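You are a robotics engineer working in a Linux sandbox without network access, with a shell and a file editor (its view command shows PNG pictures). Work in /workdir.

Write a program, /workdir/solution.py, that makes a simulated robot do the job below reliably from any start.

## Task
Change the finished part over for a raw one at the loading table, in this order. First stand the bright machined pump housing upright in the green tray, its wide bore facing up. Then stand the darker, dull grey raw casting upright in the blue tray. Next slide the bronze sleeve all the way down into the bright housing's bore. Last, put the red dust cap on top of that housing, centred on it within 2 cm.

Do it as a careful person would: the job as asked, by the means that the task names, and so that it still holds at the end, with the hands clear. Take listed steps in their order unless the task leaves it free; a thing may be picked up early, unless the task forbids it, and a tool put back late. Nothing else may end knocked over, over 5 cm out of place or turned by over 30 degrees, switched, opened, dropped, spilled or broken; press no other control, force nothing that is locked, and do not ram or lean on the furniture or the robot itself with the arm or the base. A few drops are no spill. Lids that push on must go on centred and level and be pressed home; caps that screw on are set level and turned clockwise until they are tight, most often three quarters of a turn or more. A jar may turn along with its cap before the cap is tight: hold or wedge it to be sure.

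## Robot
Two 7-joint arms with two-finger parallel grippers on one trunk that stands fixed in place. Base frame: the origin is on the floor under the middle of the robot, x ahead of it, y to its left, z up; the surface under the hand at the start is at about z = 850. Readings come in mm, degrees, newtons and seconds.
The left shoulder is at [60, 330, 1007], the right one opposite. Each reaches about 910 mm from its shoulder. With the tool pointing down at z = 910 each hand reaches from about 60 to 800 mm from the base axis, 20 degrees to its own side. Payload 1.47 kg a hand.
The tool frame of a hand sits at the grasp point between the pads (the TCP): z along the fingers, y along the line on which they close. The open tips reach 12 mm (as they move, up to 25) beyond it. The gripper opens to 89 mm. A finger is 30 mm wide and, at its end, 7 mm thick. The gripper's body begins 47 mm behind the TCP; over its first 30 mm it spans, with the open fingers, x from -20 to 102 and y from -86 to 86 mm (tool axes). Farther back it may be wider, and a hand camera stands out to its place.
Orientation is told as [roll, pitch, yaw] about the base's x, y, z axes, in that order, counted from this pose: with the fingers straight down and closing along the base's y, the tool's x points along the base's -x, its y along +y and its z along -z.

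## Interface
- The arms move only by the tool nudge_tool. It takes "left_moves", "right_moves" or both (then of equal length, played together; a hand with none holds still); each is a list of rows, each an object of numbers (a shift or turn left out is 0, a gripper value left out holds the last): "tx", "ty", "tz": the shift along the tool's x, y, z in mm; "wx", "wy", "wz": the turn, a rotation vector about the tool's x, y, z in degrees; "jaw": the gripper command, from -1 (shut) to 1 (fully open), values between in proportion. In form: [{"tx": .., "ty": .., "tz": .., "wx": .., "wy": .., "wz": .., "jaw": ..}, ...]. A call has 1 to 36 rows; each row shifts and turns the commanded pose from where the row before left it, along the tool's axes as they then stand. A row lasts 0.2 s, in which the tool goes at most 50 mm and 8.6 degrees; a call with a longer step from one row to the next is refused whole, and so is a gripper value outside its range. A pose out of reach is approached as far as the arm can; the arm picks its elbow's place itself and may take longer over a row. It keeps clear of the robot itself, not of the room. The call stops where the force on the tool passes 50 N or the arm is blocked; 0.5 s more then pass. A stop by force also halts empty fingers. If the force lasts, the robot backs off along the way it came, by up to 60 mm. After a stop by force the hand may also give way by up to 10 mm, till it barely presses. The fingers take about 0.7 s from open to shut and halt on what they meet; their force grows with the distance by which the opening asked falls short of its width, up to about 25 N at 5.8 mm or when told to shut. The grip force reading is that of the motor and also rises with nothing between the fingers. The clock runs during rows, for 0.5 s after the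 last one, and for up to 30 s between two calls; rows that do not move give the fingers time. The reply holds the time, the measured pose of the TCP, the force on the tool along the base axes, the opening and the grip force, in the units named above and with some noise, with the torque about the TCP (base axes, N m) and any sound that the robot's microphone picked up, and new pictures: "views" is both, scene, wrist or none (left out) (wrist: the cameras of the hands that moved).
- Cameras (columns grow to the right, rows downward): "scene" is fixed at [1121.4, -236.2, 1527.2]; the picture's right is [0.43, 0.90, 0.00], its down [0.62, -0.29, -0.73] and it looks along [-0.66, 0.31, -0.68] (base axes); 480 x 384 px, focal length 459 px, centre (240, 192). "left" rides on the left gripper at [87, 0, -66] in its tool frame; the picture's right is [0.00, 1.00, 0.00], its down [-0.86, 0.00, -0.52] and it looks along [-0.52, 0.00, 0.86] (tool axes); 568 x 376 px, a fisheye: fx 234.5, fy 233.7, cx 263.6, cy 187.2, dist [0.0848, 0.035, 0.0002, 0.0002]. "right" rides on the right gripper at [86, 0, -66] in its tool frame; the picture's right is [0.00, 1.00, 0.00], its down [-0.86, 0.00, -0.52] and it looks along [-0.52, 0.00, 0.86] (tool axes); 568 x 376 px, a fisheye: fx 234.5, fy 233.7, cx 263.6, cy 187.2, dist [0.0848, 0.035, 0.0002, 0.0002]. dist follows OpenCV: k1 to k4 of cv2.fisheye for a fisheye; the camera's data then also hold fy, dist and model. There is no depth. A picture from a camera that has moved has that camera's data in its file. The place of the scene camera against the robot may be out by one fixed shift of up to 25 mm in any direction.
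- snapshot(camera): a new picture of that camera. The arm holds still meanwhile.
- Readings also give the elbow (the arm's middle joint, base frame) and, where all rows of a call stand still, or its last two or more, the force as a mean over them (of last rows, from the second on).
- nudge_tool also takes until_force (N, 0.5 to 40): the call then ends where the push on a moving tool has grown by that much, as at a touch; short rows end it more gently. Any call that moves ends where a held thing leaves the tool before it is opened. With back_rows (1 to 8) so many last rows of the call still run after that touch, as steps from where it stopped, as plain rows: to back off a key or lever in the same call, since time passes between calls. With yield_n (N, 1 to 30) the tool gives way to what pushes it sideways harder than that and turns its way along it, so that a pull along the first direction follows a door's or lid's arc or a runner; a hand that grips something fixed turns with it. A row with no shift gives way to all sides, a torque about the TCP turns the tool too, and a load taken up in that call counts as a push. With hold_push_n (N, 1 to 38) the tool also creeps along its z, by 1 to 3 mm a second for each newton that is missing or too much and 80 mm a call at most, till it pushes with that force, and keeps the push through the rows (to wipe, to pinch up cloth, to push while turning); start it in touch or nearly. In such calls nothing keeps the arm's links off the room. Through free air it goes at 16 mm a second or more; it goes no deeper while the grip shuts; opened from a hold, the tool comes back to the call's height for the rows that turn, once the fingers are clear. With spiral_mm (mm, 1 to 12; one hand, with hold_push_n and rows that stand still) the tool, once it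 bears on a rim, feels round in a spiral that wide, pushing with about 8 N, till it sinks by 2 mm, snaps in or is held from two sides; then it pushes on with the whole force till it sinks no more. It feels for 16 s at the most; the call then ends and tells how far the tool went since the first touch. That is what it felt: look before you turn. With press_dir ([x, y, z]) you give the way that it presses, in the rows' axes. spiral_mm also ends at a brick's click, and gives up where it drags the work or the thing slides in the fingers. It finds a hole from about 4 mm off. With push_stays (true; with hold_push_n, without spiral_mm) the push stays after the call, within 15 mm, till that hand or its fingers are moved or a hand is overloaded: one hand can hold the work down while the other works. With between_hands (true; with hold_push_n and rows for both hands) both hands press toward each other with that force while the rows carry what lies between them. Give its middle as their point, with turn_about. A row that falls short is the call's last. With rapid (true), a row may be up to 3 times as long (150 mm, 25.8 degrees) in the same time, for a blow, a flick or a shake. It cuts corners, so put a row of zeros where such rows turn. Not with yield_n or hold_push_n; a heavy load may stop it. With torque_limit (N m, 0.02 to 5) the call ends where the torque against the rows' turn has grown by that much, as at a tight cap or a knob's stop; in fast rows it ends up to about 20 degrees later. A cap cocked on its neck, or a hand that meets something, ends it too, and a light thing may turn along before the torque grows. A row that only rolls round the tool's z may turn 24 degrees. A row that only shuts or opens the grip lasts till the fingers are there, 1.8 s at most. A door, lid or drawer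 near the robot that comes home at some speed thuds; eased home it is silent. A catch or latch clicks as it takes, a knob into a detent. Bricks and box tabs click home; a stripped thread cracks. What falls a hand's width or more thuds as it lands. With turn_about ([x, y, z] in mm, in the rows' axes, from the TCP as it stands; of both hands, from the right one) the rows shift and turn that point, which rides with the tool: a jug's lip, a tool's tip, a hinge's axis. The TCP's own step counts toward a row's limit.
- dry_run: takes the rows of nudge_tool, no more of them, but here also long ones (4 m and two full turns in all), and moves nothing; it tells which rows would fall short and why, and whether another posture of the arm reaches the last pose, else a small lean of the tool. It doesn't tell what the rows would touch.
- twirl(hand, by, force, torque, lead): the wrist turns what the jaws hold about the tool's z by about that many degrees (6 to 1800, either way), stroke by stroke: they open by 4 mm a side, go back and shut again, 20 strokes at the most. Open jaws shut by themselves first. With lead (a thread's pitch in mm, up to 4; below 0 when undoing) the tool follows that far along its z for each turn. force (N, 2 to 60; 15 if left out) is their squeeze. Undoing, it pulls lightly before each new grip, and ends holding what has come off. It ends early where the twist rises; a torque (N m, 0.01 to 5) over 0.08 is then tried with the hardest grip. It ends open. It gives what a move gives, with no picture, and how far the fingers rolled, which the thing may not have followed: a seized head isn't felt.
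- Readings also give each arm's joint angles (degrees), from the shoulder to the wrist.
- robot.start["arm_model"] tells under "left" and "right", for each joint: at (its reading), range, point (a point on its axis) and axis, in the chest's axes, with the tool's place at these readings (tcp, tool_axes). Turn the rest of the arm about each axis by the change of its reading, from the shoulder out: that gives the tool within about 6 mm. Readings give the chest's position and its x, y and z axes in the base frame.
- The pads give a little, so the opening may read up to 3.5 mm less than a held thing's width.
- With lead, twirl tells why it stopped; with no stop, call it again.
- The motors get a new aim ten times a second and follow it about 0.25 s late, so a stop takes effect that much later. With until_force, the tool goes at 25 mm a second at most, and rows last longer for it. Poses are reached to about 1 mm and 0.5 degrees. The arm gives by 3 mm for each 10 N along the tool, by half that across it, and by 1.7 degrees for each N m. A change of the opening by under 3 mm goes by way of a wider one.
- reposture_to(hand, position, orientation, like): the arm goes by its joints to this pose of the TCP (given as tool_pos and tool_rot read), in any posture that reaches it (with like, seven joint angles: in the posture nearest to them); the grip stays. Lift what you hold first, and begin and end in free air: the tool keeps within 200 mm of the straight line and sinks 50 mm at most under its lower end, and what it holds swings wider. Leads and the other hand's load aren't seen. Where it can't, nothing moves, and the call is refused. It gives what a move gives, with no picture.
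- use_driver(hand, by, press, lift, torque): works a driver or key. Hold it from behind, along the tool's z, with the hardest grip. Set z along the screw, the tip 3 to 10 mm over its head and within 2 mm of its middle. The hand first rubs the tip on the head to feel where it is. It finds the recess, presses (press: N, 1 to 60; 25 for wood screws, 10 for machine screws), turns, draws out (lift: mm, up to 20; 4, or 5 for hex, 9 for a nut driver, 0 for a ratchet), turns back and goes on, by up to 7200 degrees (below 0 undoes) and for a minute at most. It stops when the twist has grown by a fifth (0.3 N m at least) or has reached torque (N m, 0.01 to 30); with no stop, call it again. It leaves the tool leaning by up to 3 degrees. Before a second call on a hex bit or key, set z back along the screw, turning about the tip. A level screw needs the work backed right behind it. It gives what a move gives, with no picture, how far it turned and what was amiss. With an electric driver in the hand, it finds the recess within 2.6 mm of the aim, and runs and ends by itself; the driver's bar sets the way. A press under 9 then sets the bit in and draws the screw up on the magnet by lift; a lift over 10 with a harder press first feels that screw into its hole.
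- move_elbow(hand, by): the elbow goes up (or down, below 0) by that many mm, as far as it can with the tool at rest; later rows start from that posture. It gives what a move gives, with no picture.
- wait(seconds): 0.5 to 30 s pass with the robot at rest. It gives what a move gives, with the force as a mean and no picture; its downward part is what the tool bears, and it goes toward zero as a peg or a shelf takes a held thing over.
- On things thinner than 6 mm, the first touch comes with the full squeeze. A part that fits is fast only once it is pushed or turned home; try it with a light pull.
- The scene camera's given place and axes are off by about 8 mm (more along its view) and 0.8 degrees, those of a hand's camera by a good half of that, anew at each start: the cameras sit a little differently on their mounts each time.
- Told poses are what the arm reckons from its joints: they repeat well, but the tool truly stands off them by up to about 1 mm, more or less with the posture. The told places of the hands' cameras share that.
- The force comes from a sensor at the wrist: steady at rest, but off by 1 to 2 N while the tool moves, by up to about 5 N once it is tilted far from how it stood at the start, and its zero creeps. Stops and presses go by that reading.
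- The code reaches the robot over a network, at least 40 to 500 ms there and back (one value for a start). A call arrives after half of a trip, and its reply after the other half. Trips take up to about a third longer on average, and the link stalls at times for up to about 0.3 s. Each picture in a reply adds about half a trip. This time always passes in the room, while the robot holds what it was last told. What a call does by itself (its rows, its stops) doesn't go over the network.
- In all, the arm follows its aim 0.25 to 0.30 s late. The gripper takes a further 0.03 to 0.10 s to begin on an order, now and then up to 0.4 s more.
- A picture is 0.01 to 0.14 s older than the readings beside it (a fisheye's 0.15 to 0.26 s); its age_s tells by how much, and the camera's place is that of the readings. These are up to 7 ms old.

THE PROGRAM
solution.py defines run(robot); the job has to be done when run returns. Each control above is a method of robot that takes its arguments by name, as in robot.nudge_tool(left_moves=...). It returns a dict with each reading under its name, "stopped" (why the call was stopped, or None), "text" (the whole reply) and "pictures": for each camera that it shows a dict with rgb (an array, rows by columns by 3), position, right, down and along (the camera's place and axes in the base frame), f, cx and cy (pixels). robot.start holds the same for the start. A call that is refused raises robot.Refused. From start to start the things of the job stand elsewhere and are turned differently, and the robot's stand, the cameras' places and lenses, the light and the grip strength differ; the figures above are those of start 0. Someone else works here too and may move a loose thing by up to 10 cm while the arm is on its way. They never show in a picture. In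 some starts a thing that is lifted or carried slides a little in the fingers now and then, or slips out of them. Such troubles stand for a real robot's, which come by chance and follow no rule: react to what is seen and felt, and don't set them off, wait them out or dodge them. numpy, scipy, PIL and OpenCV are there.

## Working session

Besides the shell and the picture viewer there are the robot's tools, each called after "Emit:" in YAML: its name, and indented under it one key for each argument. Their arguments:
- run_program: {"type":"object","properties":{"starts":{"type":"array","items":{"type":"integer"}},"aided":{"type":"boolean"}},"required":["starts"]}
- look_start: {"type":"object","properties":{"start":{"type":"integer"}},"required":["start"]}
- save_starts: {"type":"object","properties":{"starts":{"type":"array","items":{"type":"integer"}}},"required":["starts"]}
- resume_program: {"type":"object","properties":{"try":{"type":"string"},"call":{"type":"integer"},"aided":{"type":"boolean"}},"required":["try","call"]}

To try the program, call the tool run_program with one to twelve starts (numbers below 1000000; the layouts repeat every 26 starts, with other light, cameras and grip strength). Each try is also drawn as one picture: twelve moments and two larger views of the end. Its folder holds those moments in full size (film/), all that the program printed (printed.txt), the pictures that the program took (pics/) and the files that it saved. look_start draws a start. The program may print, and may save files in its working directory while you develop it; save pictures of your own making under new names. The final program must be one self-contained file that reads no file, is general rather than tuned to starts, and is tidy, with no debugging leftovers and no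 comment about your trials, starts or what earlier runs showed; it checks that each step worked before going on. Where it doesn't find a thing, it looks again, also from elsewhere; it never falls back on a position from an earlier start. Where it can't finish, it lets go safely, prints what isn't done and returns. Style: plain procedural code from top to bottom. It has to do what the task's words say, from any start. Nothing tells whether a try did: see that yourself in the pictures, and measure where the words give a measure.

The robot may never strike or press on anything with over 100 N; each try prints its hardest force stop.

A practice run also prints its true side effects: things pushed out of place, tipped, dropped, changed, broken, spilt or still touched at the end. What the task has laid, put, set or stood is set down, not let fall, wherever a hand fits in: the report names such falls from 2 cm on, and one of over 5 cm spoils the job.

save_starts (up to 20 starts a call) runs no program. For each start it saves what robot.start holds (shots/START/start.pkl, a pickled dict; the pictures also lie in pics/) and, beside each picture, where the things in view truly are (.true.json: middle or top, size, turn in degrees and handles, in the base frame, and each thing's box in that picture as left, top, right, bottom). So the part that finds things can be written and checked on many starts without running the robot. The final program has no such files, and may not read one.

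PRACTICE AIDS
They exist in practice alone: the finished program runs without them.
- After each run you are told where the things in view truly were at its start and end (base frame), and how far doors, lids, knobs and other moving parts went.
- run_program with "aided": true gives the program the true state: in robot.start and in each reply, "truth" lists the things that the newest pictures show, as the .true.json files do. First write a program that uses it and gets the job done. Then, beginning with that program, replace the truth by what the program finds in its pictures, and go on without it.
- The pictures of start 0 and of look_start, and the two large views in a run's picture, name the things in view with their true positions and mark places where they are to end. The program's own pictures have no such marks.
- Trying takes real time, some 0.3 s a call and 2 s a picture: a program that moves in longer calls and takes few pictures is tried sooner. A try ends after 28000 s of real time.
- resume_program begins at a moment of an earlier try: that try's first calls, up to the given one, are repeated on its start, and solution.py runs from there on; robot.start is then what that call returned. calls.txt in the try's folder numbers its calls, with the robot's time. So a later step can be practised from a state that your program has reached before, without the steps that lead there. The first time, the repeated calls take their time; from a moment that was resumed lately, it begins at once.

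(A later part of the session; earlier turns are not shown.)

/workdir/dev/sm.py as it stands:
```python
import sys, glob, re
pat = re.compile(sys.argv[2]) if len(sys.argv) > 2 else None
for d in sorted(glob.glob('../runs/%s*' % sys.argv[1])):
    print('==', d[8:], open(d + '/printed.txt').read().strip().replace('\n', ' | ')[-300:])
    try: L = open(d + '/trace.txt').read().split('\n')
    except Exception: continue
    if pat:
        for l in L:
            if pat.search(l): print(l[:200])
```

Emit:
run_program:
  starts: [3,10,11,12,13,14,15,16,17,18,19,20]
  aided: true

```text
start 3: the program ran to its end; ended at 397 s after 154 calls; force stops 0; side effects: none; picture: runs/020_start3/film.png
truly, at the start (base frame, mm): machined pump housing middle [562.0, -186.0, 898.0], turned -90.0 degrees; green parts tray top [649.0, 110.0, 854.0], turned -90.0 degrees; raw casting middle [576.0, 179.0, 898.0], turned -90.0 degrees; blue parts tray top [605.0, -225.0, 854.0], turned -90.0 degrees; bronze sleeve middle [424.0, -141.0, 877.0], turned -90.0 degrees; dust cap middle [437.0, 143.0, 866.0], turned 165.0 degrees; parts tray middle [649.0, 110.0, 867.0], turned -90.0 degrees; parts tray middle [605.0, -225.0, 867.0], turned -90.0 degrees; sponge middle [480.0, 400.0, 866.0]
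truly, at the end (base frame, mm): machined pump housing middle [585.0, 38.0, 898.0], turned -105.0 degrees; green parts tray top [649.0, 110.0, 854.0], turned -90.0 degrees; raw casting middle [558.0, -174.0, 898.0], turned -15.0 degrees; blue parts tray top [605.0, -225.0, 854.0], turned -90.0 degrees; bronze sleeve middle [588.0, 38.0, 917.0], turned -74.0 degrees; No 1 housing's bore top [588.0, 38.0, 888.0], turned -111.0 degrees; dust cap middle [589.0, 38.0, 960.0], turned 164.0 degrees; chip brush middle [500.0, 550.0, 859.0], turned -90.0 degrees; sponge middle [480.0, 400.0, 866.0]
truly, parts that move: right table drawer slides from 0 (shut) to 320 (open) mm: 0 at the start, 0 to 0 on the way, 0 at the end; left table drawer slides from 0 (shut) to 320 (open) mm: 0 at the start, 0 to 0 on the way, 0 at the end
done True

start 10: the program ran to its end; ended at 519 s after 200 calls; force stops 0; side effects: none; picture: runs/020_start10/film.png
truly, at the start (base frame, mm): machined pump housing middle [494.0, -65.0, 898.0], turned -90.0 degrees; green parts tray top [580.0, 231.0, 854.0], turned -90.0 degrees; raw casting middle [507.0, 300.0, 898.0], turned -90.0 degrees; blue parts tray top [537.0, -104.0, 854.0], turned -90.0 degrees; bronze sleeve middle [320.0, -63.0, 877.0], turned 105.0 degrees; No 1 housing's bore top [497.0, -64.0, 888.0], turned -96.0 degrees; dust cap middle [330.0, 162.0, 866.0], turned 169.0 degrees; sponge middle [380.0, 400.0, 866.0]; parts tray middle [580.0, 231.0, 867.0], turned -90.0 degrees; parts tray middle [537.0, -104.0, 867.0], turned -90.0 degrees; left table drawer middle [432.0, 190.0, 726.0], slid to 0.0 (shut 0.0, open 320.0); chip brush middle [400.0, 550.0, 859.0], turned -90.0 degrees
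truly, at the end (base frame, mm): machined pump housing middle [625.0, 176.0, 898.0], turned -74.0 degrees; green parts tray top [580.0, 231.0, 854.0], turned -90.0 degrees; raw casting middle [553.0, -69.0, 898.0], turned -91.0 degrees; blue parts tray top [537.0, -104.0, 854.0], turned -90.0 degrees; bronze sleeve middle [627.0, 177.0, 917.0], turned 105.0 degrees; No 1 housing's bore top [627.0, 177.0, 888.0], turned -80.0 degrees; dust cap middle [627.0, 177.0, 960.0], turned 168.0 degrees; chip brush middle [400.0, 550.0, 859.0], turned -90.0 degrees; sponge middle [380.0, 400.0, 866.0]; pin gauge middle [615.0, -569.0, 893.0], turned -90.0 degrees; pin gauge middle [615.0, -537.0, 893.0], turned -90.0 degrees; tool holder middle [330.0, -905.0, 937.0], turned -90.0 degrees; pin gauge middle [615.0, -601.0, 893.0], turned -90.0 degrees; pin gauge middle [615.0, -505.0, 893.0], turned -90.0 degrees; pin gauge middle [615.0, -633.0, 893.0], turned -90.0 degrees; pin gauge block middle [615.0, -569.0, 865.0], turned -90.0 degrees
truly, parts that move: left table drawer slides from 0 (shut) to 320 (open) mm: 0 at the start, 0 to 0 on the way, 0 at the end
done True

start 11: the program ran to its end; ended at 500 s after 188 calls; force stops 0; side effects: none; picture: runs/020_start11/film.png
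truly, at the start (base frame, mm): machined pump housing middle [544.0, -2.0, 898.0], turned -90.0 degrees; green parts tray top [630.0, 294.0, 854.0], turned -90.0 degrees; raw casting middle [557.0, 363.0, 898.0], turned -90.0 degrees; blue parts tray top [587.0, -41.0, 854.0], turned -90.0 degrees; bronze sleeve middle [362.0, -117.0, 877.0], turned -11.0 degrees; dust cap middle [394.0, 245.0, 866.0], turned 158.0 degrees; sponge middle [430.0, 450.0, 866.0]; parts tray middle [630.0, 294.0, 867.0], turned -90.0 degrees; parts tray middle [587.0, -41.0, 867.0], turned -90.0 degrees; left table drawer middle [482.0, 240.0, 726.0], slid to 0.0 (shut 0.0, open 320.0); chip brush middle [450.0, 600.0, 859.0], turned -90.0 degrees
truly, at the end (base frame, mm): machined pump housing middle [678.0, 240.0, 898.0], turned -62.0 degrees; green parts tray top [630.0, 294.0, 854.0], turned -90.0 degrees; raw casting middle [555.0, -74.0, 898.0], turned -92.0 degrees; blue parts tray top [587.0, -41.0, 854.0], turned -90.0 degrees; bronze sleeve middle [680.0, 243.0, 961.0], turned -11.0 degrees; No 1 housing's bore top [680.0, 242.0, 888.0], turned -68.0 degrees; dust cap middle [394.0, 245.0, 866.0], turned 158.0 degrees; chip brush middle [450.0, 600.0, 859.0], turned -90.0 degrees; sponge middle [430.0, 450.0, 866.0]; tool holder middle [380.0, -855.0, 937.0], turned -90.0 degrees; tool holder rack middle [485.0, -855.0, 881.0], turned 0.0 degrees; pin gauge middle [665.0, -570.0, 893.0], turned -90.0 degrees; pin gauge middle [665.0, -538.0, 893.0], turned -90.0 degrees; pin gauge middle [665.0, -506.0, 893.0], turned -90.0 degrees; pin gauge middle [665.0, -474.0, 893.0], turned -90.0 degrees
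truly, parts that move: left table drawer slides from 0 (shut) to 320 (open) mm: 0 at the start, 0 to 0 on the way, 0 at the end; right table drawer slides from 0 (shut) to 320 (open) mm: 0 at the start, 0 to 0 on the way, 0 at the end
done False

start 12: the program ran to its end; ended at 370 s after 164 calls; force stops 0; side effects: none; picture: runs/020_start12/film.png
truly, at the start (base frame, mm): machined pump housing middle [544.0, -128.0, 898.0], turned -90.0 degrees; green parts tray top [630.0, 168.0, 854.0], turned -90.0 degrees; raw casting middle [557.0, 237.0, 898.0], turned -90.0 degrees; blue parts tray top [587.0, -167.0, 854.0], turned -90.0 degrees; bronze sleeve middle [366.0, 73.0, 877.0], turned -10.0 degrees; No 1 housing's bore top [547.0, -127.0, 888.0], turned -96.0 degrees; dust cap middle [394.0, 234.0, 866.0], turned -14.0 degrees; sponge middle [430.0, 400.0, 866.0]; parts tray middle [587.0, -167.0, 867.0], turned -90.0 degrees; parts tray middle [630.0, 168.0, 867.0], turned -90.0 degrees; left table drawer middle [482.0, 190.0, 726.0], slid to 0.0 (shut 0.0, open 320.0)
truly, at the end (base frame, mm): machined pump housing middle [675.0, 118.0, 898.0], turned -121.0 degrees; green parts tray top [630.0, 168.0, 854.0], turned -90.0 degrees; raw casting middle [541.0, -115.0, 898.0], turned -74.0 degrees; blue parts tray top [587.0, -167.0, 854.0], turned -90.0 degrees; bronze sleeve middle [678.0, 117.0, 917.0], turned -11.0 degrees; No 1 housing's bore top [678.0, 117.0, 888.0], turned -127.0 degrees; dust cap middle [677.0, 118.0, 960.0], turned -20.0 degrees; chip brush middle [450.0, 550.0, 859.0], turned -90.0 degrees; sponge middle [430.0, 400.0, 866.0]; pin gauge middle [665.0, -568.0, 893.0], turned -90.0 degrees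; pin gauge middle [665.0, -600.0, 893.0], turned -90.0 degrees; right table drawer middle [482.0, -460.0, 726.0], slid to 0.0 (shut 0.0, open 320.0)
truly, parts that move: left table drawer slides from 0 (shut) to 320 (open) mm: 0 at the start, 0 to 0 on the way, 0 at the end; right table drawer slides from 0 (shut) to 320 (open) mm: 0 at the start, 0 to 0 on the way, 0 at the end
done True

start 13: the program ran to its end; ended at 294 s after 127 calls; force stops 0; side effects: none; picture: runs/020_start13/film.png
truly, at the start (base frame, mm): machined pump housing middle [594.0, -282.0, 898.0], turned -90.0 degrees; green parts tray top [680.0, 14.0, 854.0], turned -90.0 degrees; raw casting middle [607.0, 83.0, 898.0], turned -90.0 degrees; bronze sleeve middle [414.0, -192.0, 877.0], turned 17.0 degrees; No 1 housing's bore top [597.0, -281.0, 888.0], turned -96.0 degrees; dust cap middle [451.0, 80.0, 866.0], turned -23.0 degrees; parts tray middle [680.0, 14.0, 867.0], turned -90.0 degrees; parts tray middle [637.0, -321.0, 867.0], turned -90.0 degrees; sponge middle [480.0, 350.0, 866.0]; left table drawer middle [532.0, 140.0, 726.0], slid to 0.0 (shut 0.0, open 320.0)
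truly, at the end (base frame, mm): machined pump housing middle [617.0, -59.0, 898.0], turned -105.0 degrees; green parts tray top [680.0, 14.0, 854.0], turned -90.0 degrees; raw casting middle [602.0, -358.0, 898.0], turned -90.0 degrees; blue parts tray top [637.0, -321.0, 854.0], turned -90.0 degrees; bronze sleeve middle [620.0, -59.0, 917.0], turned 17.0 degrees; No 1 housing's bore top [620.0, -59.0, 888.0], turned -111.0 degrees; dust cap middle [620.0, -59.0, 960.0], turned -7.0 degrees; chip brush middle [500.0, 500.0, 859.0], turned -90.0 degrees; sponge middle [480.0, 350.0, 866.0]
truly, parts that move: left table drawer slides from 0 (shut) to 320 (open) mm: 0 at the start, 0 to 0 on the way, 0 at the end; right table drawer slides from 0 (shut) to 320 (open) mm: 0 at the start, 0 to 0 on the way, 0 at the end
done True

start 14: the program ran to its end; ended at 419 s after 183 calls; force stops 0; side effects: none; picture: runs/020_start14/film.png
truly, at the start (base frame, mm): machined pump housing middle [494.0, -101.0, 898.0], turned -90.0 degrees; green parts tray top [580.0, 195.0, 854.0], turned -90.0 degrees; raw casting middle [507.0, 264.0, 898.0], turned -90.0 degrees; blue parts tray top [537.0, -140.0, 854.0], turned -90.0 degrees; bronze sleeve middle [327.0, 2.0, 877.0], turned 25.0 degrees; dust cap middle [362.0, 221.0, 866.0], turned 119.0 degrees; parts tray middle [537.0, -140.0, 867.0], turned -90.0 degrees; sponge middle [380.0, 350.0, 866.0]; parts tray middle [580.0, 195.0, 867.0], turned -90.0 degrees; left table drawer middle [432.0, 140.0, 726.0], slid to 0.0 (shut 0.0, open 320.0); chip brush middle [400.0, 500.0, 859.0], turned -90.0 degrees
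truly, at the end (base frame, mm): machined pump housing middle [626.0, 139.0, 898.0], turned -77.0 degrees; green parts tray top [580.0, 195.0, 854.0], turned -90.0 degrees; raw casting middle [503.0, -123.0, 898.0], turned -109.0 degrees; blue parts tray top [537.0, -140.0, 854.0], turned -90.0 degrees; bronze sleeve middle [628.0, 141.0, 917.0], turned 25.0 degrees; No 1 housing's bore top [628.0, 141.0, 888.0], turned -83.0 degrees; dust cap middle [627.0, 141.0, 960.0], turned 116.0 degrees; chip brush middle [400.0, 500.0, 859.0], turned -90.0 degrees; sponge middle [380.0, 350.0, 866.0]; pin gauge middle [615.0, -573.0, 893.0], turned -90.0 degrees; pin gauge middle [615.0, -541.0, 893.0], turned -90.0 degrees; pin gauge middle [615.0, -605.0, 893.0], turned -90.0 degrees; pin gauge middle [615.0, -637.0, 893.0], turned -90.0 degrees; pin gauge block middle [615.0, -605.0, 865.0], turned -90.0 degrees; right table drawer middle [432.0, -510.0, 726.0], slid to 0.0 (shut 0.0, open 320.0); hex key middle [600.0, -415.0, 852.0], turned -78.0 degrees
truly, parts that move: left table drawer slides from 0 (shut) to 320 (open) mm: 0 at the start, 0 to 0 on the way, 0 at the end; right table drawer slides from 0 (shut) to 320 (open) mm: 0 at the start, 0 to 0 on the way, 0 at the end
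The casting did not get there: stopped in row 10 (left hand): the held thing left the tool; the commanded pose is now the measured one
done True

start 15: the program ran to its end; ended at 434 s after 184 calls; force stops 0; side effects: none; picture: runs/020_start15/film.png
truly, at the start (base frame, mm): machined pump housing middle [543.0, -186.0, 898.0], turned -90.0 degrees; green parts tray top [629.0, 110.0, 854.0], turned -90.0 degrees; raw casting middle [556.0, 179.0, 898.0], turned -90.0 degrees; bronze sleeve middle [336.0, -356.0, 877.0], turned -82.0 degrees; dust cap middle [419.0, 265.0, 866.0], turned -166.0 degrees; parts tray middle [629.0, 110.0, 867.0], turned -90.0 degrees; sponge middle [380.0, 400.0, 866.0]; left table drawer middle [432.0, 190.0, 726.0], slid to 0.0 (shut 0.0, open 320.0); parts tray middle [586.0, -225.0, 867.0], turned -90.0 degrees
truly, at the end (base frame, mm): machined pump housing middle [597.0, 38.0, 898.0], turned -121.0 degrees; green parts tray top [629.0, 110.0, 854.0], turned -90.0 degrees; raw casting middle [539.0, -174.0, 898.0], turned -16.0 degrees; blue parts tray top [586.0, -225.0, 854.0], turned -90.0 degrees; bronze sleeve middle [600.0, 37.0, 917.0], turned -112.0 degrees; No 1 housing's bore top [600.0, 37.0, 888.0], turned -127.0 degrees; dust cap middle [599.0, 36.0, 960.0], turned 155.0 degrees; chip brush middle [400.0, 550.0, 859.0], turned -90.0 degrees; sponge middle [380.0, 400.0, 866.0]; tool holder middle [330.0, -905.0, 937.0], turned -90.0 degrees; right table drawer middle [432.0, -460.0, 726.0], slid to 0.0 (shut 0.0, open 320.0); pin gauge middle [664.0, -626.0, 893.0], turned -90.0 degrees; tool holder rack middle [435.0, -905.0, 881.0], turned 0.0 degrees; hex key middle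 [649.0, -500.0, 852.0], turned -78.0 degrees
truly, parts that move: left table drawer slides from 0 (shut) to 320 (open) mm: 0 at the start, 0 to 0 on the way, 0 at the end; right table drawer slides from 0 (shut) to 320 (open) mm: 0 at the start, 0 to 0 on the way, 0 at the end
done True

start 16: the program ran to its end; ended at 498 s after 217 calls; force stops 0; side effects: none; picture: runs/020_start16/film.png
truly, at the start (base frame, mm): machined pump housing middle [705.0, -136.0, 898.0], turned -90.0 degrees; green parts tray top [791.0, 160.0, 854.0], turned -90.0 degrees; raw casting middle [718.0, 229.0, 898.0], turned -90.0 degrees; blue parts tray top [748.0, -175.0, 854.0], turned -90.0 degrees; bronze sleeve middle [472.0, 45.0, 877.0], turned -50.0 degrees; No 1 housing's bore top [708.0, -135.0, 888.0], turned -96.0 degrees; dust cap middle [522.0, 274.0, 866.0], turned -121.0 degrees; tool holder middle [380.0, -855.0, 937.0], turned -90.0 degrees; tool holder middle [520.0, -855.0, 945.0], turned -90.0 degrees; tool holder rack middle [485.0, -855.0, 881.0], turned 0.0 degrees; tool holder middle [590.0, -855.0, 949.0], turned -90.0 degrees; sponge middle [430.0, 450.0, 866.0]
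truly, at the end (base frame, mm): machined pump housing middle [730.0, 87.0, 898.0], turned -1.0 degrees; green parts tray top [791.0, 160.0, 854.0], turned -90.0 degrees; raw casting middle [700.0, -226.0, 898.0], turned -151.0 degrees; blue parts tray top [748.0, -175.0, 854.0], turned -90.0 degrees; bronze sleeve middle [729.0, 90.0, 917.0], turned -50.0 degrees; No 1 housing's bore top [729.0, 90.0, 888.0], turned -7.0 degrees; dust cap middle [729.0, 90.0, 960.0], turned 163.0 degrees; chip brush middle [450.0, 600.0, 859.0], turned -90.0 degrees; sponge middle [430.0, 450.0, 866.0]; tool holder middle [380.0, -855.0, 937.0], turned -90.0 degrees; tool holder rack middle [485.0, -855.0, 881.0], turned 0.0 degrees
truly, parts that move: left table drawer slides from 0 (shut) to 320 (open) mm: 0 at the start, 0 to 0 on the way, 0 at the end
done True

start 17: the program ran to its end; ended at 304 s after 126 calls; force stops 0; side effects: none; picture: runs/020_start17/film.png
truly, at the start (base frame, mm): machined pump housing middle [594.0, 12.0, 898.0], turned -90.0 degrees; green parts tray top [680.0, 308.0, 854.0], turned -90.0 degrees; raw casting middle [607.0, 377.0, 898.0], turned -90.0 degrees; blue parts tray top [637.0, -27.0, 854.0], turned -90.0 degrees; bronze sleeve middle [430.0, 74.0, 877.0], turned 90.0 degrees; dust cap middle [430.0, 271.0, 866.0], turned -104.0 degrees; sponge middle [480.0, 450.0, 866.0]; parts tray middle [637.0, -27.0, 867.0], turned -90.0 degrees
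truly, at the end (base frame, mm): machined pump housing middle [694.0, 254.0, 898.0], turned -61.0 degrees; raw casting middle [604.0, 27.0, 898.0], turned -91.0 degrees; blue parts tray top [637.0, -27.0, 854.0], turned -90.0 degrees; bronze sleeve middle [696.0, 257.0, 917.0], turned 90.0 degrees; No 1 housing's bore top [696.0, 257.0, 888.0], turned -67.0 degrees; dust cap middle [695.0, 257.0, 960.0], turned -164.0 degrees; chip brush middle [500.0, 600.0, 859.0], turned -90.0 degrees; sponge middle [480.0, 450.0, 866.0]; tool holder rack middle [535.0, -855.0, 881.0], turned 0.0 degrees
truly, parts that move: left table drawer slides from 0 (shut) to 320 (open) mm: 0 at the start, 0 to 0 on the way, 0 at the end
done True

start 18: the program ran to its end; ended at 396 s after 145 calls; force stops 0; side effects: none; picture: runs/020_start18/film.png
truly, at the start (base frame, mm): machined pump housing middle [494.0, -232.0, 898.0], turned -90.0 degrees; green parts tray top [580.0, 64.0, 854.0], turned -90.0 degrees; raw casting middle [507.0, 133.0, 898.0], turned -90.0 degrees; blue parts tray top [537.0, -271.0, 854.0], turned -90.0 degrees; bronze sleeve middle [318.0, -325.0, 877.0], turned -127.0 degrees; No 1 housing's bore top [497.0, -231.0, 888.0], turned -96.0 degrees; dust cap middle [337.0, 140.0, 866.0], turned 162.0 degrees; parts tray middle [580.0, 64.0, 867.0], turned -90.0 degrees; left table drawer middle [432.0, 190.0, 726.0], slid to 0.0 (shut 0.0, open 320.0); parts tray middle [537.0, -271.0, 867.0], turned -90.0 degrees; sponge middle [380.0, 400.0, 866.0]
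truly, at the end (base frame, mm): machined pump housing middle [609.0, 12.0, 898.0], turned -120.0 degrees; green parts tray top [580.0, 64.0, 854.0], turned -90.0 degrees; raw casting middle [504.0, -235.0, 898.0], turned -120.0 degrees; blue parts tray top [537.0, -271.0, 854.0], turned -90.0 degrees; bronze sleeve middle [612.0, 12.0, 917.0], turned -172.0 degrees; No 1 housing's bore top [612.0, 12.0, 888.0], turned -126.0 degrees; dust cap middle [612.0, 11.0, 960.0], turned 162.0 degrees; chip brush middle [400.0, 550.0, 859.0], turned -90.0 degrees; sponge middle [380.0, 400.0, 866.0]; tool holder middle [330.0, -905.0, 937.0], turned -90.0 degrees; hex key middle [600.0, -546.0, 852.0], turned -78.0 degrees; right table drawer middle [432.0, -460.0, 726.0], slid to 0.0 (shut 0.0, open 320.0); tool holder rack middle [435.0, -905.0, 881.0], turned 0.0 degrees; pin gauge block middle [615.0, -736.0, 865.0], turned -90.0 degrees
truly, parts that move: left table drawer slides from 0 (shut) to 320 (open) mm: 0 at the start, 0 to 0 on the way, 0 at the end; right table drawer slides from 0 (shut) to 320 (open) mm: 0 at the start, 0 to 0 on the way, 0 at the end
done True

start 19: the program ran to its end; ended at 593 s after 274 calls; force stops 0; side effects: none; picture: runs/020_start19/film.png
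truly, at the start (base frame, mm): machined pump housing middle [544.0, -157.0, 898.0], turned -90.0 degrees; green parts tray top [630.0, 139.0, 854.0], turned -90.0 degrees; raw casting middle [557.0, 208.0, 898.0], turned -90.0 degrees; blue parts tray top [587.0, -196.0, 854.0], turned -90.0 degrees; bronze sleeve middle [377.0, -192.0, 877.0], turned -113.0 degrees; dust cap middle [409.0, 105.0, 866.0], turned -40.0 degrees; parts tray middle [587.0, -196.0, 867.0], turned -90.0 degrees; parts tray middle [630.0, 139.0, 867.0], turned -90.0 degrees
truly, at the end (base frame, mm): machined pump housing middle [660.0, 86.0, 898.0], turned -70.0 degrees; green parts tray top [630.0, 139.0, 854.0], turned -90.0 degrees; raw casting middle [539.0, -145.0, 898.0], turned -47.0 degrees; blue parts tray top [587.0, -196.0, 854.0], turned -90.0 degrees; bronze sleeve middle [662.0, 88.0, 917.0], turned -113.0 degrees; No 1 housing's bore top [662.0, 88.0, 888.0], turned -76.0 degrees; dust cap middle [388.0, 43.0, 866.0], turned -34.0 degrees; chip brush middle [450.0, 550.0, 859.0], turned -90.0 degrees; sponge middle [430.0, 400.0, 866.0]; pin gauge middle [665.0, -597.0, 893.0], turned -90.0 degrees; pin gauge middle [665.0, -629.0, 893.0], turned -90.0 degrees; pin gauge middle [665.0, -661.0, 893.0], turned -90.0 degrees; hex key middle [650.0, -471.0, 852.0], turned -78.0 degrees; right table drawer middle [482.0, -460.0, 726.0], slid to 0.0 (shut 0.0, open 320.0)
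truly, parts that move: right table drawer slides from 0 (shut) to 320 (open) mm: 0 at the start, 0 to 0 on the way, 0 at the end; left table drawer slides from 0 (shut) to 320 (open) mm: 0 at the start, 0 to 0 on the way, 0 at the end
The housing did not get there: stopped in row 9 (left hand): the held thing left the tool; the commanded pose is now the measured one
The casting did not get there: stopped in row 8 (left hand): the held thing left the tool; the commanded pose is now the measured one
done False

start 20: the program ran to its end; ended at 473 s after 189 calls; force stops 0; side effects: none; picture: runs/020_start20/film.png
truly, at the start (base frame, mm): machined pump housing middle [697.0, -186.0, 898.0], turned -90.0 degrees; green parts tray top [783.0, 110.0, 854.0], turned -90.0 degrees; raw casting middle [710.0, 179.0, 898.0], turned -90.0 degrees; blue parts tray top [740.0, -225.0, 854.0], turned -90.0 degrees; bronze sleeve middle [404.0, -166.0, 877.0], turned 48.0 degrees; No 1 housing's bore top [700.0, -185.0, 888.0], turned -96.0 degrees; dust cap middle [471.0, 207.0, 866.0], turned 48.0 degrees; tool holder middle [380.0, -905.0, 937.0], turned -90.0 degrees; tool holder middle [520.0, -905.0, 945.0], turned -90.0 degrees; sponge middle [430.0, 400.0, 866.0]; tool holder rack middle [485.0, -905.0, 881.0], turned 0.0 degrees
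truly, at the end (base frame, mm): machined pump housing middle [717.0, 38.0, 898.0], turned -2.0 degrees; green parts tray top [783.0, 110.0, 854.0], turned -90.0 degrees; raw casting middle [693.0, -278.0, 898.0], turned -153.0 degrees; blue parts tray top [740.0, -225.0, 854.0], turned -90.0 degrees; No 1 housing's bore top [716.0, 41.0, 888.0], turned -8.0 degrees; dust cap middle [716.0, 40.0, 960.0], turned -27.0 degrees; chip brush middle [450.0, 550.0, 859.0], turned -90.0 degrees; sponge middle [430.0, 400.0, 866.0]; tool holder middle [380.0, -905.0, 937.0], turned -90.0 degrees; right table drawer middle [482.0, -460.0, 726.0], slid to 0.0 (shut 0.0, open 320.0)
truly, parts that move: right table drawer slides from 0 (shut) to 320 (open) mm: 0 at the start, 0 to 0 on the way, 0 at the end; left table drawer slides from 0 (shut) to 320 (open) mm: 0 at the start, 0 to 0 on the way, 0 at the end
done True
```

```bash
cd /workdir/dev; python sm.py 020 '# (on face|wall|straight|slid|pressed|regrip)' | cut -c1-120 | grep -v 'on face' | awk '/==/{print; next} {printf "%s;", $0} /pressed/{print ""}' | sed 's/   # //g; s/  */ /g' | cut -c1-700
```

```text
== 020_start10 done True
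wall [ 0.1 -1.1 1.9] F [ 2.6 -1. 3.3];wall [-0. -1.2 3.1] F [-2.3 -2.3 2.6];wall [-0.4 -0.8 3. ] F [ 2.2 -1.8 2.7];wall [ 1. -1. 3.6] F [-2.7 -2.2 3. ];wall [-1.9 -1. 3.6] F [ 1.6 -2.8 3. ];wall [ 0.3 -0.7 -1.3] F [ 2.7 -1. 2.1];straight [-1.1 -0. -2.6] F [-3.8 1.6 5.3];slid 0.0 [ 0. -0.1 -21.5] F [ 1.3 -1.2 -5.5];slid 0.0 [ 0.3 -0.2 -27.8] F [-3. -1.2 4.6];pressed home 2.4;
== 020_start11 done False
wall [-0.4 -0.8 -1.2] F [-2.1 -1.8 3. ];straight [-0.1 0.3 -5.4] F [-3.4 0. 6.6];slid 0.0 [ 0.6 0.3 -6.7] F [-4.9 0.2 4.5];slid 2.2 [ 2.6 0.1 -7.5] F [-5.3 0.6 5.1];slid -4.4 [ 2. -0.2 -7.8] F [ 4. -0.2 4.7];slid 2.2 [ 2.1 -0.2 -7.9] F [-1.1 0.6 4.3];== 020_start12 done True
wall [ 0.2 -0.7 -1.4] F [ 2.6 -1.3 2.3];straight [ 0.1 0.4 -9.1] F [ 1.8 -0.1 0.6];slid 0.0 [ 0.3 -0.4 -25.5] F [-0.2 -0.1 3.5];pressed home 2.0;
== 020_start13 done True
wall [ 0.4 -0.6 -1.3] F [ 1.4 -2.1 3.6];straight [ 0.4 0.3 -17.7] F [-0.3 0.2 0.3];slid 0.0 [ 0.8 0.1 -26. ] F [-3. -0.9 4.8];pressed home 1.8;
== 020_start14 The casting did not get there: stopped in row 10 (left hand): the held thing left the tool; the commanded
wall [ 0.3 -0.7 -1.1] F [-3.5 -1.9 3.6];straight [ 0.3 0. -17.1] F [-0.2 0.3 0.5];slid 0.0 [ 0.4 -0.6 -25.7] F [-4.2 1.1 5.1];pressed home 2.0;
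== 020_start15 done True
wall [ 0. -1.1 -1.7] F [ 1.7 -2.2 3.3];straight [ -0.1 0.3 -10.3] F [ 0.2 -0.2 0.7];slid 0.0 [ 0.2 0.2 -27.8] F [ 0.6 3. -2.4];pressed home 2.2;
== 020_start16 done True
wall [ 0.3 -0.6 0.7] F [ 2.5 -1.4 1.2];wall [0.8 0.1 0.4] F [-0.5 -1.5 1.4];wall [-0.8 0.2 1.2] F [ 0.6 -2.2 0.6];wall [ 1.7 -0.6 3. ] F [-1.6 -2.7 2. ];wall [-1.4 0.6 3. ] F [2.5 0.2 1.5];wall [ 0.1 -0.1 -0.7] F [-1. -0.4 2. ];straight [ -0. 0.2 -11.7] F [-1. -0.2 -0.6];slid 0.0 [ 0.1 -0.1 -27.4] F [-3.7 -0.2 4.7];pressed home 0.2;
== 020_start17 done True
wall [-0.2 -0.8 -1.4] F [ 1.8 -1.7 2.7];straight [ 0.1 0.3 -10.9] F [3.1 1. 2. ];slid 0.0 [ 0.2 0.3 -26. ] F [0.8 1.3 4.2];pressed home 1.5;
== 020_start18 done True
wall [ 0.2 -1. -1. ] F [ 2.5 -1.4 3. ];straight [ 0.1 -0.5 -0.3] F [-1. 1.1 7.2];wall [ 0.1 -0.7 -0.9] F [-1.9 -1.2 1.4];straight [ 0.6 0.1 -6.3] F [-1.1 0.3 5.1];slid 0.0 [ 0.3 0.2 -25.9] F [-3.7 -1.1 5. ];pressed home 2.2;
== 020_start19 The housing did not get there: stopped in row 9 (left hand): the held thing left the tool; the commanded 
wall [-0.2 -0.5 -1.1] F [ 0.2 -2.4 1.9];straight [ 0.1 -0.1 -17.9] F [0.4 0.1 0.4];slid 0.0 [ 0.4 -0.1 -27.1] F [-3.2 1.1 5.1];pressed home 1.3;
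== 020_start20 done True
wall [ 0.1 -0.9 -0.9] F [ 0.7 -1.9 4.1];straight [ -0.5 0.5 -16.9] F [-1.4 0.8 0.9];slid 0.0 [ -0.2 0.5 -26. ] F [-3.3 2.1 5.4];pressed home 3.3;
== 020_start3 done True
wall [ 0.7 -0.8 -1.3] F [ 2.5 -1.8 3.2];straight [ -0.1 0.1 -14. ] F [ 0.1 -0.1 0.8];slid 0.0 [ 0.1 0. -25.3] F [-3.2 1.2 5.7];pressed home 2.1;
```

```bash
cd /workdir/dev; grep -A40 'pressed home' ../runs/020_start19/trace.txt | grep -E '#|TRUE|pick_up' | cut -c1-140 | head -24; echo; grep -A400 '# slid' ../runs/020_start11/trace.txt | grep -E '#|TRUE|^[0-9]+ t[0-9]+ press_home' | cut -c1-140 | head -30
```

```text
   # pressed home 1.3
   # notice housing score 0.75 share 0.84 [662.1  88.8 941.4] [37.3 47.3]
   # notice cap score 0.97 share 1.00 [408.9 105.2 863.5] [44.]
   # plan cap left cost 13 [406.2 107.3 893.2] [-38.   8.   0.] [662.1  88.8 955.7] [-38.   8.   0.]
144 t321 travel<pick_up<bring_to_housing<fi l [405.  106.8 919. ] [-38.2   7.8   0.3] F[0.1, 0.0, -0.6] M[0.0, 0.0, 0.01] op49.7/0 el1297 J[
145 t322 look<pick_up<bring_to_housing<fit_ l [405.2 107.1 918.8] [-38.2   7.9   0.3] F[-0.1, 0.1, -0.5] M[-0.01, -0.02, 0.01] op49.7/0 el12
      TRUE dust cap ([388.0, 42.0, 866.0], -38.0, 0)
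   # notice housing score 0.76 share 0.84 [661.9  88.9 941.7] [37.3 47.3]
   # notice cap score 0.97 share 1.00 [388.   42.5 863.7] [44.]
   # notice cap score 0.98 share 1.00 [388.2  42.5 863.5] [44.]
   # plan cap left cost 13 [385.4  44.5 893.2] [-36.   8.   0.] [661.9  88.9 955.7] [-36.   8.   0.]
152 t333 travel<pick_up<bring_to_housing<fi l [385.6  44.4 919.2] [-35.9   7.9   0. ] F[0.1, 0.2, -0.6] M[-0.02, 0.0, 0.0] op49.7/0 el1297 J
153 t334 look<pick_up<bring_to_housing<fit_ l [385.6  44.6 919.2] [-35.9   8.    0.1] F[0.0, 0.0, -0.4] M[0.01, -0.01, 0.01] op49.7/0 el1297
   # notice cap score 0.73 share 0.98 [388.5  42.1 864.1] [44.]
154 t336 pick_up<bring_to_housing<fit_cap l [385.8  44.2 892.7] [-35.9   8.   -0. ] F[0.2, -0.3, -0.5] M[0.04, 0.02, 0.0] op49.7/0 el1300 J[
155 t337 set_jaw<pick_up<bring_to_housing<f l [385.4  43.9 892.7] [-35.9   8.1  -0.3] F[-0.2, -0.2, -0.3] M[0.03, -0.03, 0.01] op5.9/24 el13
156 t339 rise<pick_up<bring_to_housing<fit_ l [386.2  44.  907.9] [-35.9   8.1  -0.2] F[0.1, -0.1, -0.8] M[0.02, -0.01, 0.0] op5.9/24 el1299
157 t340 look<still_held<pick_up<bring_to_h l [386.1  44.1 907.7] [-35.9   8.1  -0.3] F[0.1, -0.2, -0.9] M[0.03, 0.0, 0.0] op5.9/23 el1299 J
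      TRUE dust cap ([388.0, 42.0, 881.0], -36.0, 0)
   # held cap [8.8 8.8 8.8 8.8 0.9 1.2 1.1] moved [-0.2  0.3  0.5] tilt [ 1.1 -0.5] at [388.5  42.1 879.2]
      TRUE dust cap ([605.0, 129.0, 982.0], -36.0, 0)
   # held cap [7.1 6.9 7.3 1.7 1.2 1.4 1.1] moved [-1.1  0.1  0.6] tilt [-0.4 -1.9] at [603.7 130.  979.8]
   # notice housing score 0.74 share 0.79 [661.9  88.9 941.8] [37.4 47.2]
   # notice housing score 0.71 share 0.79 [661.9  88.9 941.8] [37.4 47.2]

   # slid 0.0 [ 0.6  0.3 -6.7] F [-4.9  0.2  4.5]
   # slid 2.2 [ 2.6  0.1 -7.5] F [-5.3  0.6  5.1]
   # slid -4.4 [ 2.  -0.2 -7.8] F [ 4.  -0.2  4.7]
   # slid 2.2 [ 2.1 -0.2 -7.9] F [-1.1  0.6  4.3]
      TRUE machined pump housing ([678.0, 240.0, 898.0], -62.0, 0)
      TRUE bronze sleeve ([680.0, 243.0, 961.0], -11.0, 1)
   # notice housing score 0.62 share 0.37 [556.9 -73.1 941.1] [37.1 47.4]
   # notice housing score 0.57 share 0.25 [426.8 170.  937.4] [37.  47.5]
   # notice housing score 0.63 share 0.33 [557.1 -74.4 941.2] [37.1 47.4]
   # notice housing score 0.73 share 0.34 [556.3 -72.6 942.1] [37.1 47.5]
   # notice housing score 0.59 share 0.44 [455.9 188.1 936.2] [36.8 47.5]
   # notice housing score 0.65 share 0.31 [556.2 -74.6 941.8] [37.  47.5]
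   # notice housing score 0.61 share 0.37 [557.9 -73.1 940.9] [37.1 47.3]
   # notice housing score 0.62 share 0.35 [557.5 -73.9 941.4] [37.1 47.4]
   # notice housing score 0.61 share 0.38 [557.2 -72.9 941.1] [37.1 47.4]
   # notice housing score 0.58 share 0.24 [426.9 169.4 937.6] [37.1 47.5]
   # notice housing score 0.63 share 0.32 [556.8 -74.1 941.4] [37.1 47.4]
   # notice housing score 0.73 share 0.36 [556.  -72.5 942.1] [37.1 47.5]
   # notice housing score 0.59 share 0.46 [454.5 188.2 936.4] [36.7 47.5]
   # notice housing score 0.60 share 0.39 [557.1 -73.  941.1] [37.1 47.4]
   # notice housing score 0.56 share 0.24 [427.5 169.7 937.5] [37.  47.5]
   # notice housing score 0.64 share 0.33 [556.7 -74.2 941.4] [37.1 47.4]
   # notice housing score 0.74 share 0.37 [556.2 -72.5 941.8] [37.1 47.5]
   # notice housing score 0.59 share 0.47 [455.  188.7 936.4] [36.8 47.5]
   # notice housing score 0.61 share 0.37 [557.  -72.9 941.1] [37.1 47.4]
   # notice housing score 0.58 share 0.48 [423.5 182.3 935.8] [36.7 47.5]
   # notice housing score 0.63 share 0.37 [557.3 -72.9 941.1] [37.1 47.4]
   # notice housing score 0.57 share 0.25 [427.  169.4 937.6] [37.  47.5]
   # notice housing score 0.64 share 0.32 [557.  -74.1 941.3] [37.1 47.4]
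   # notice housing score 0.73 share 0.36 [556.1 -72.7 942. ] [37.1 47.5]
```

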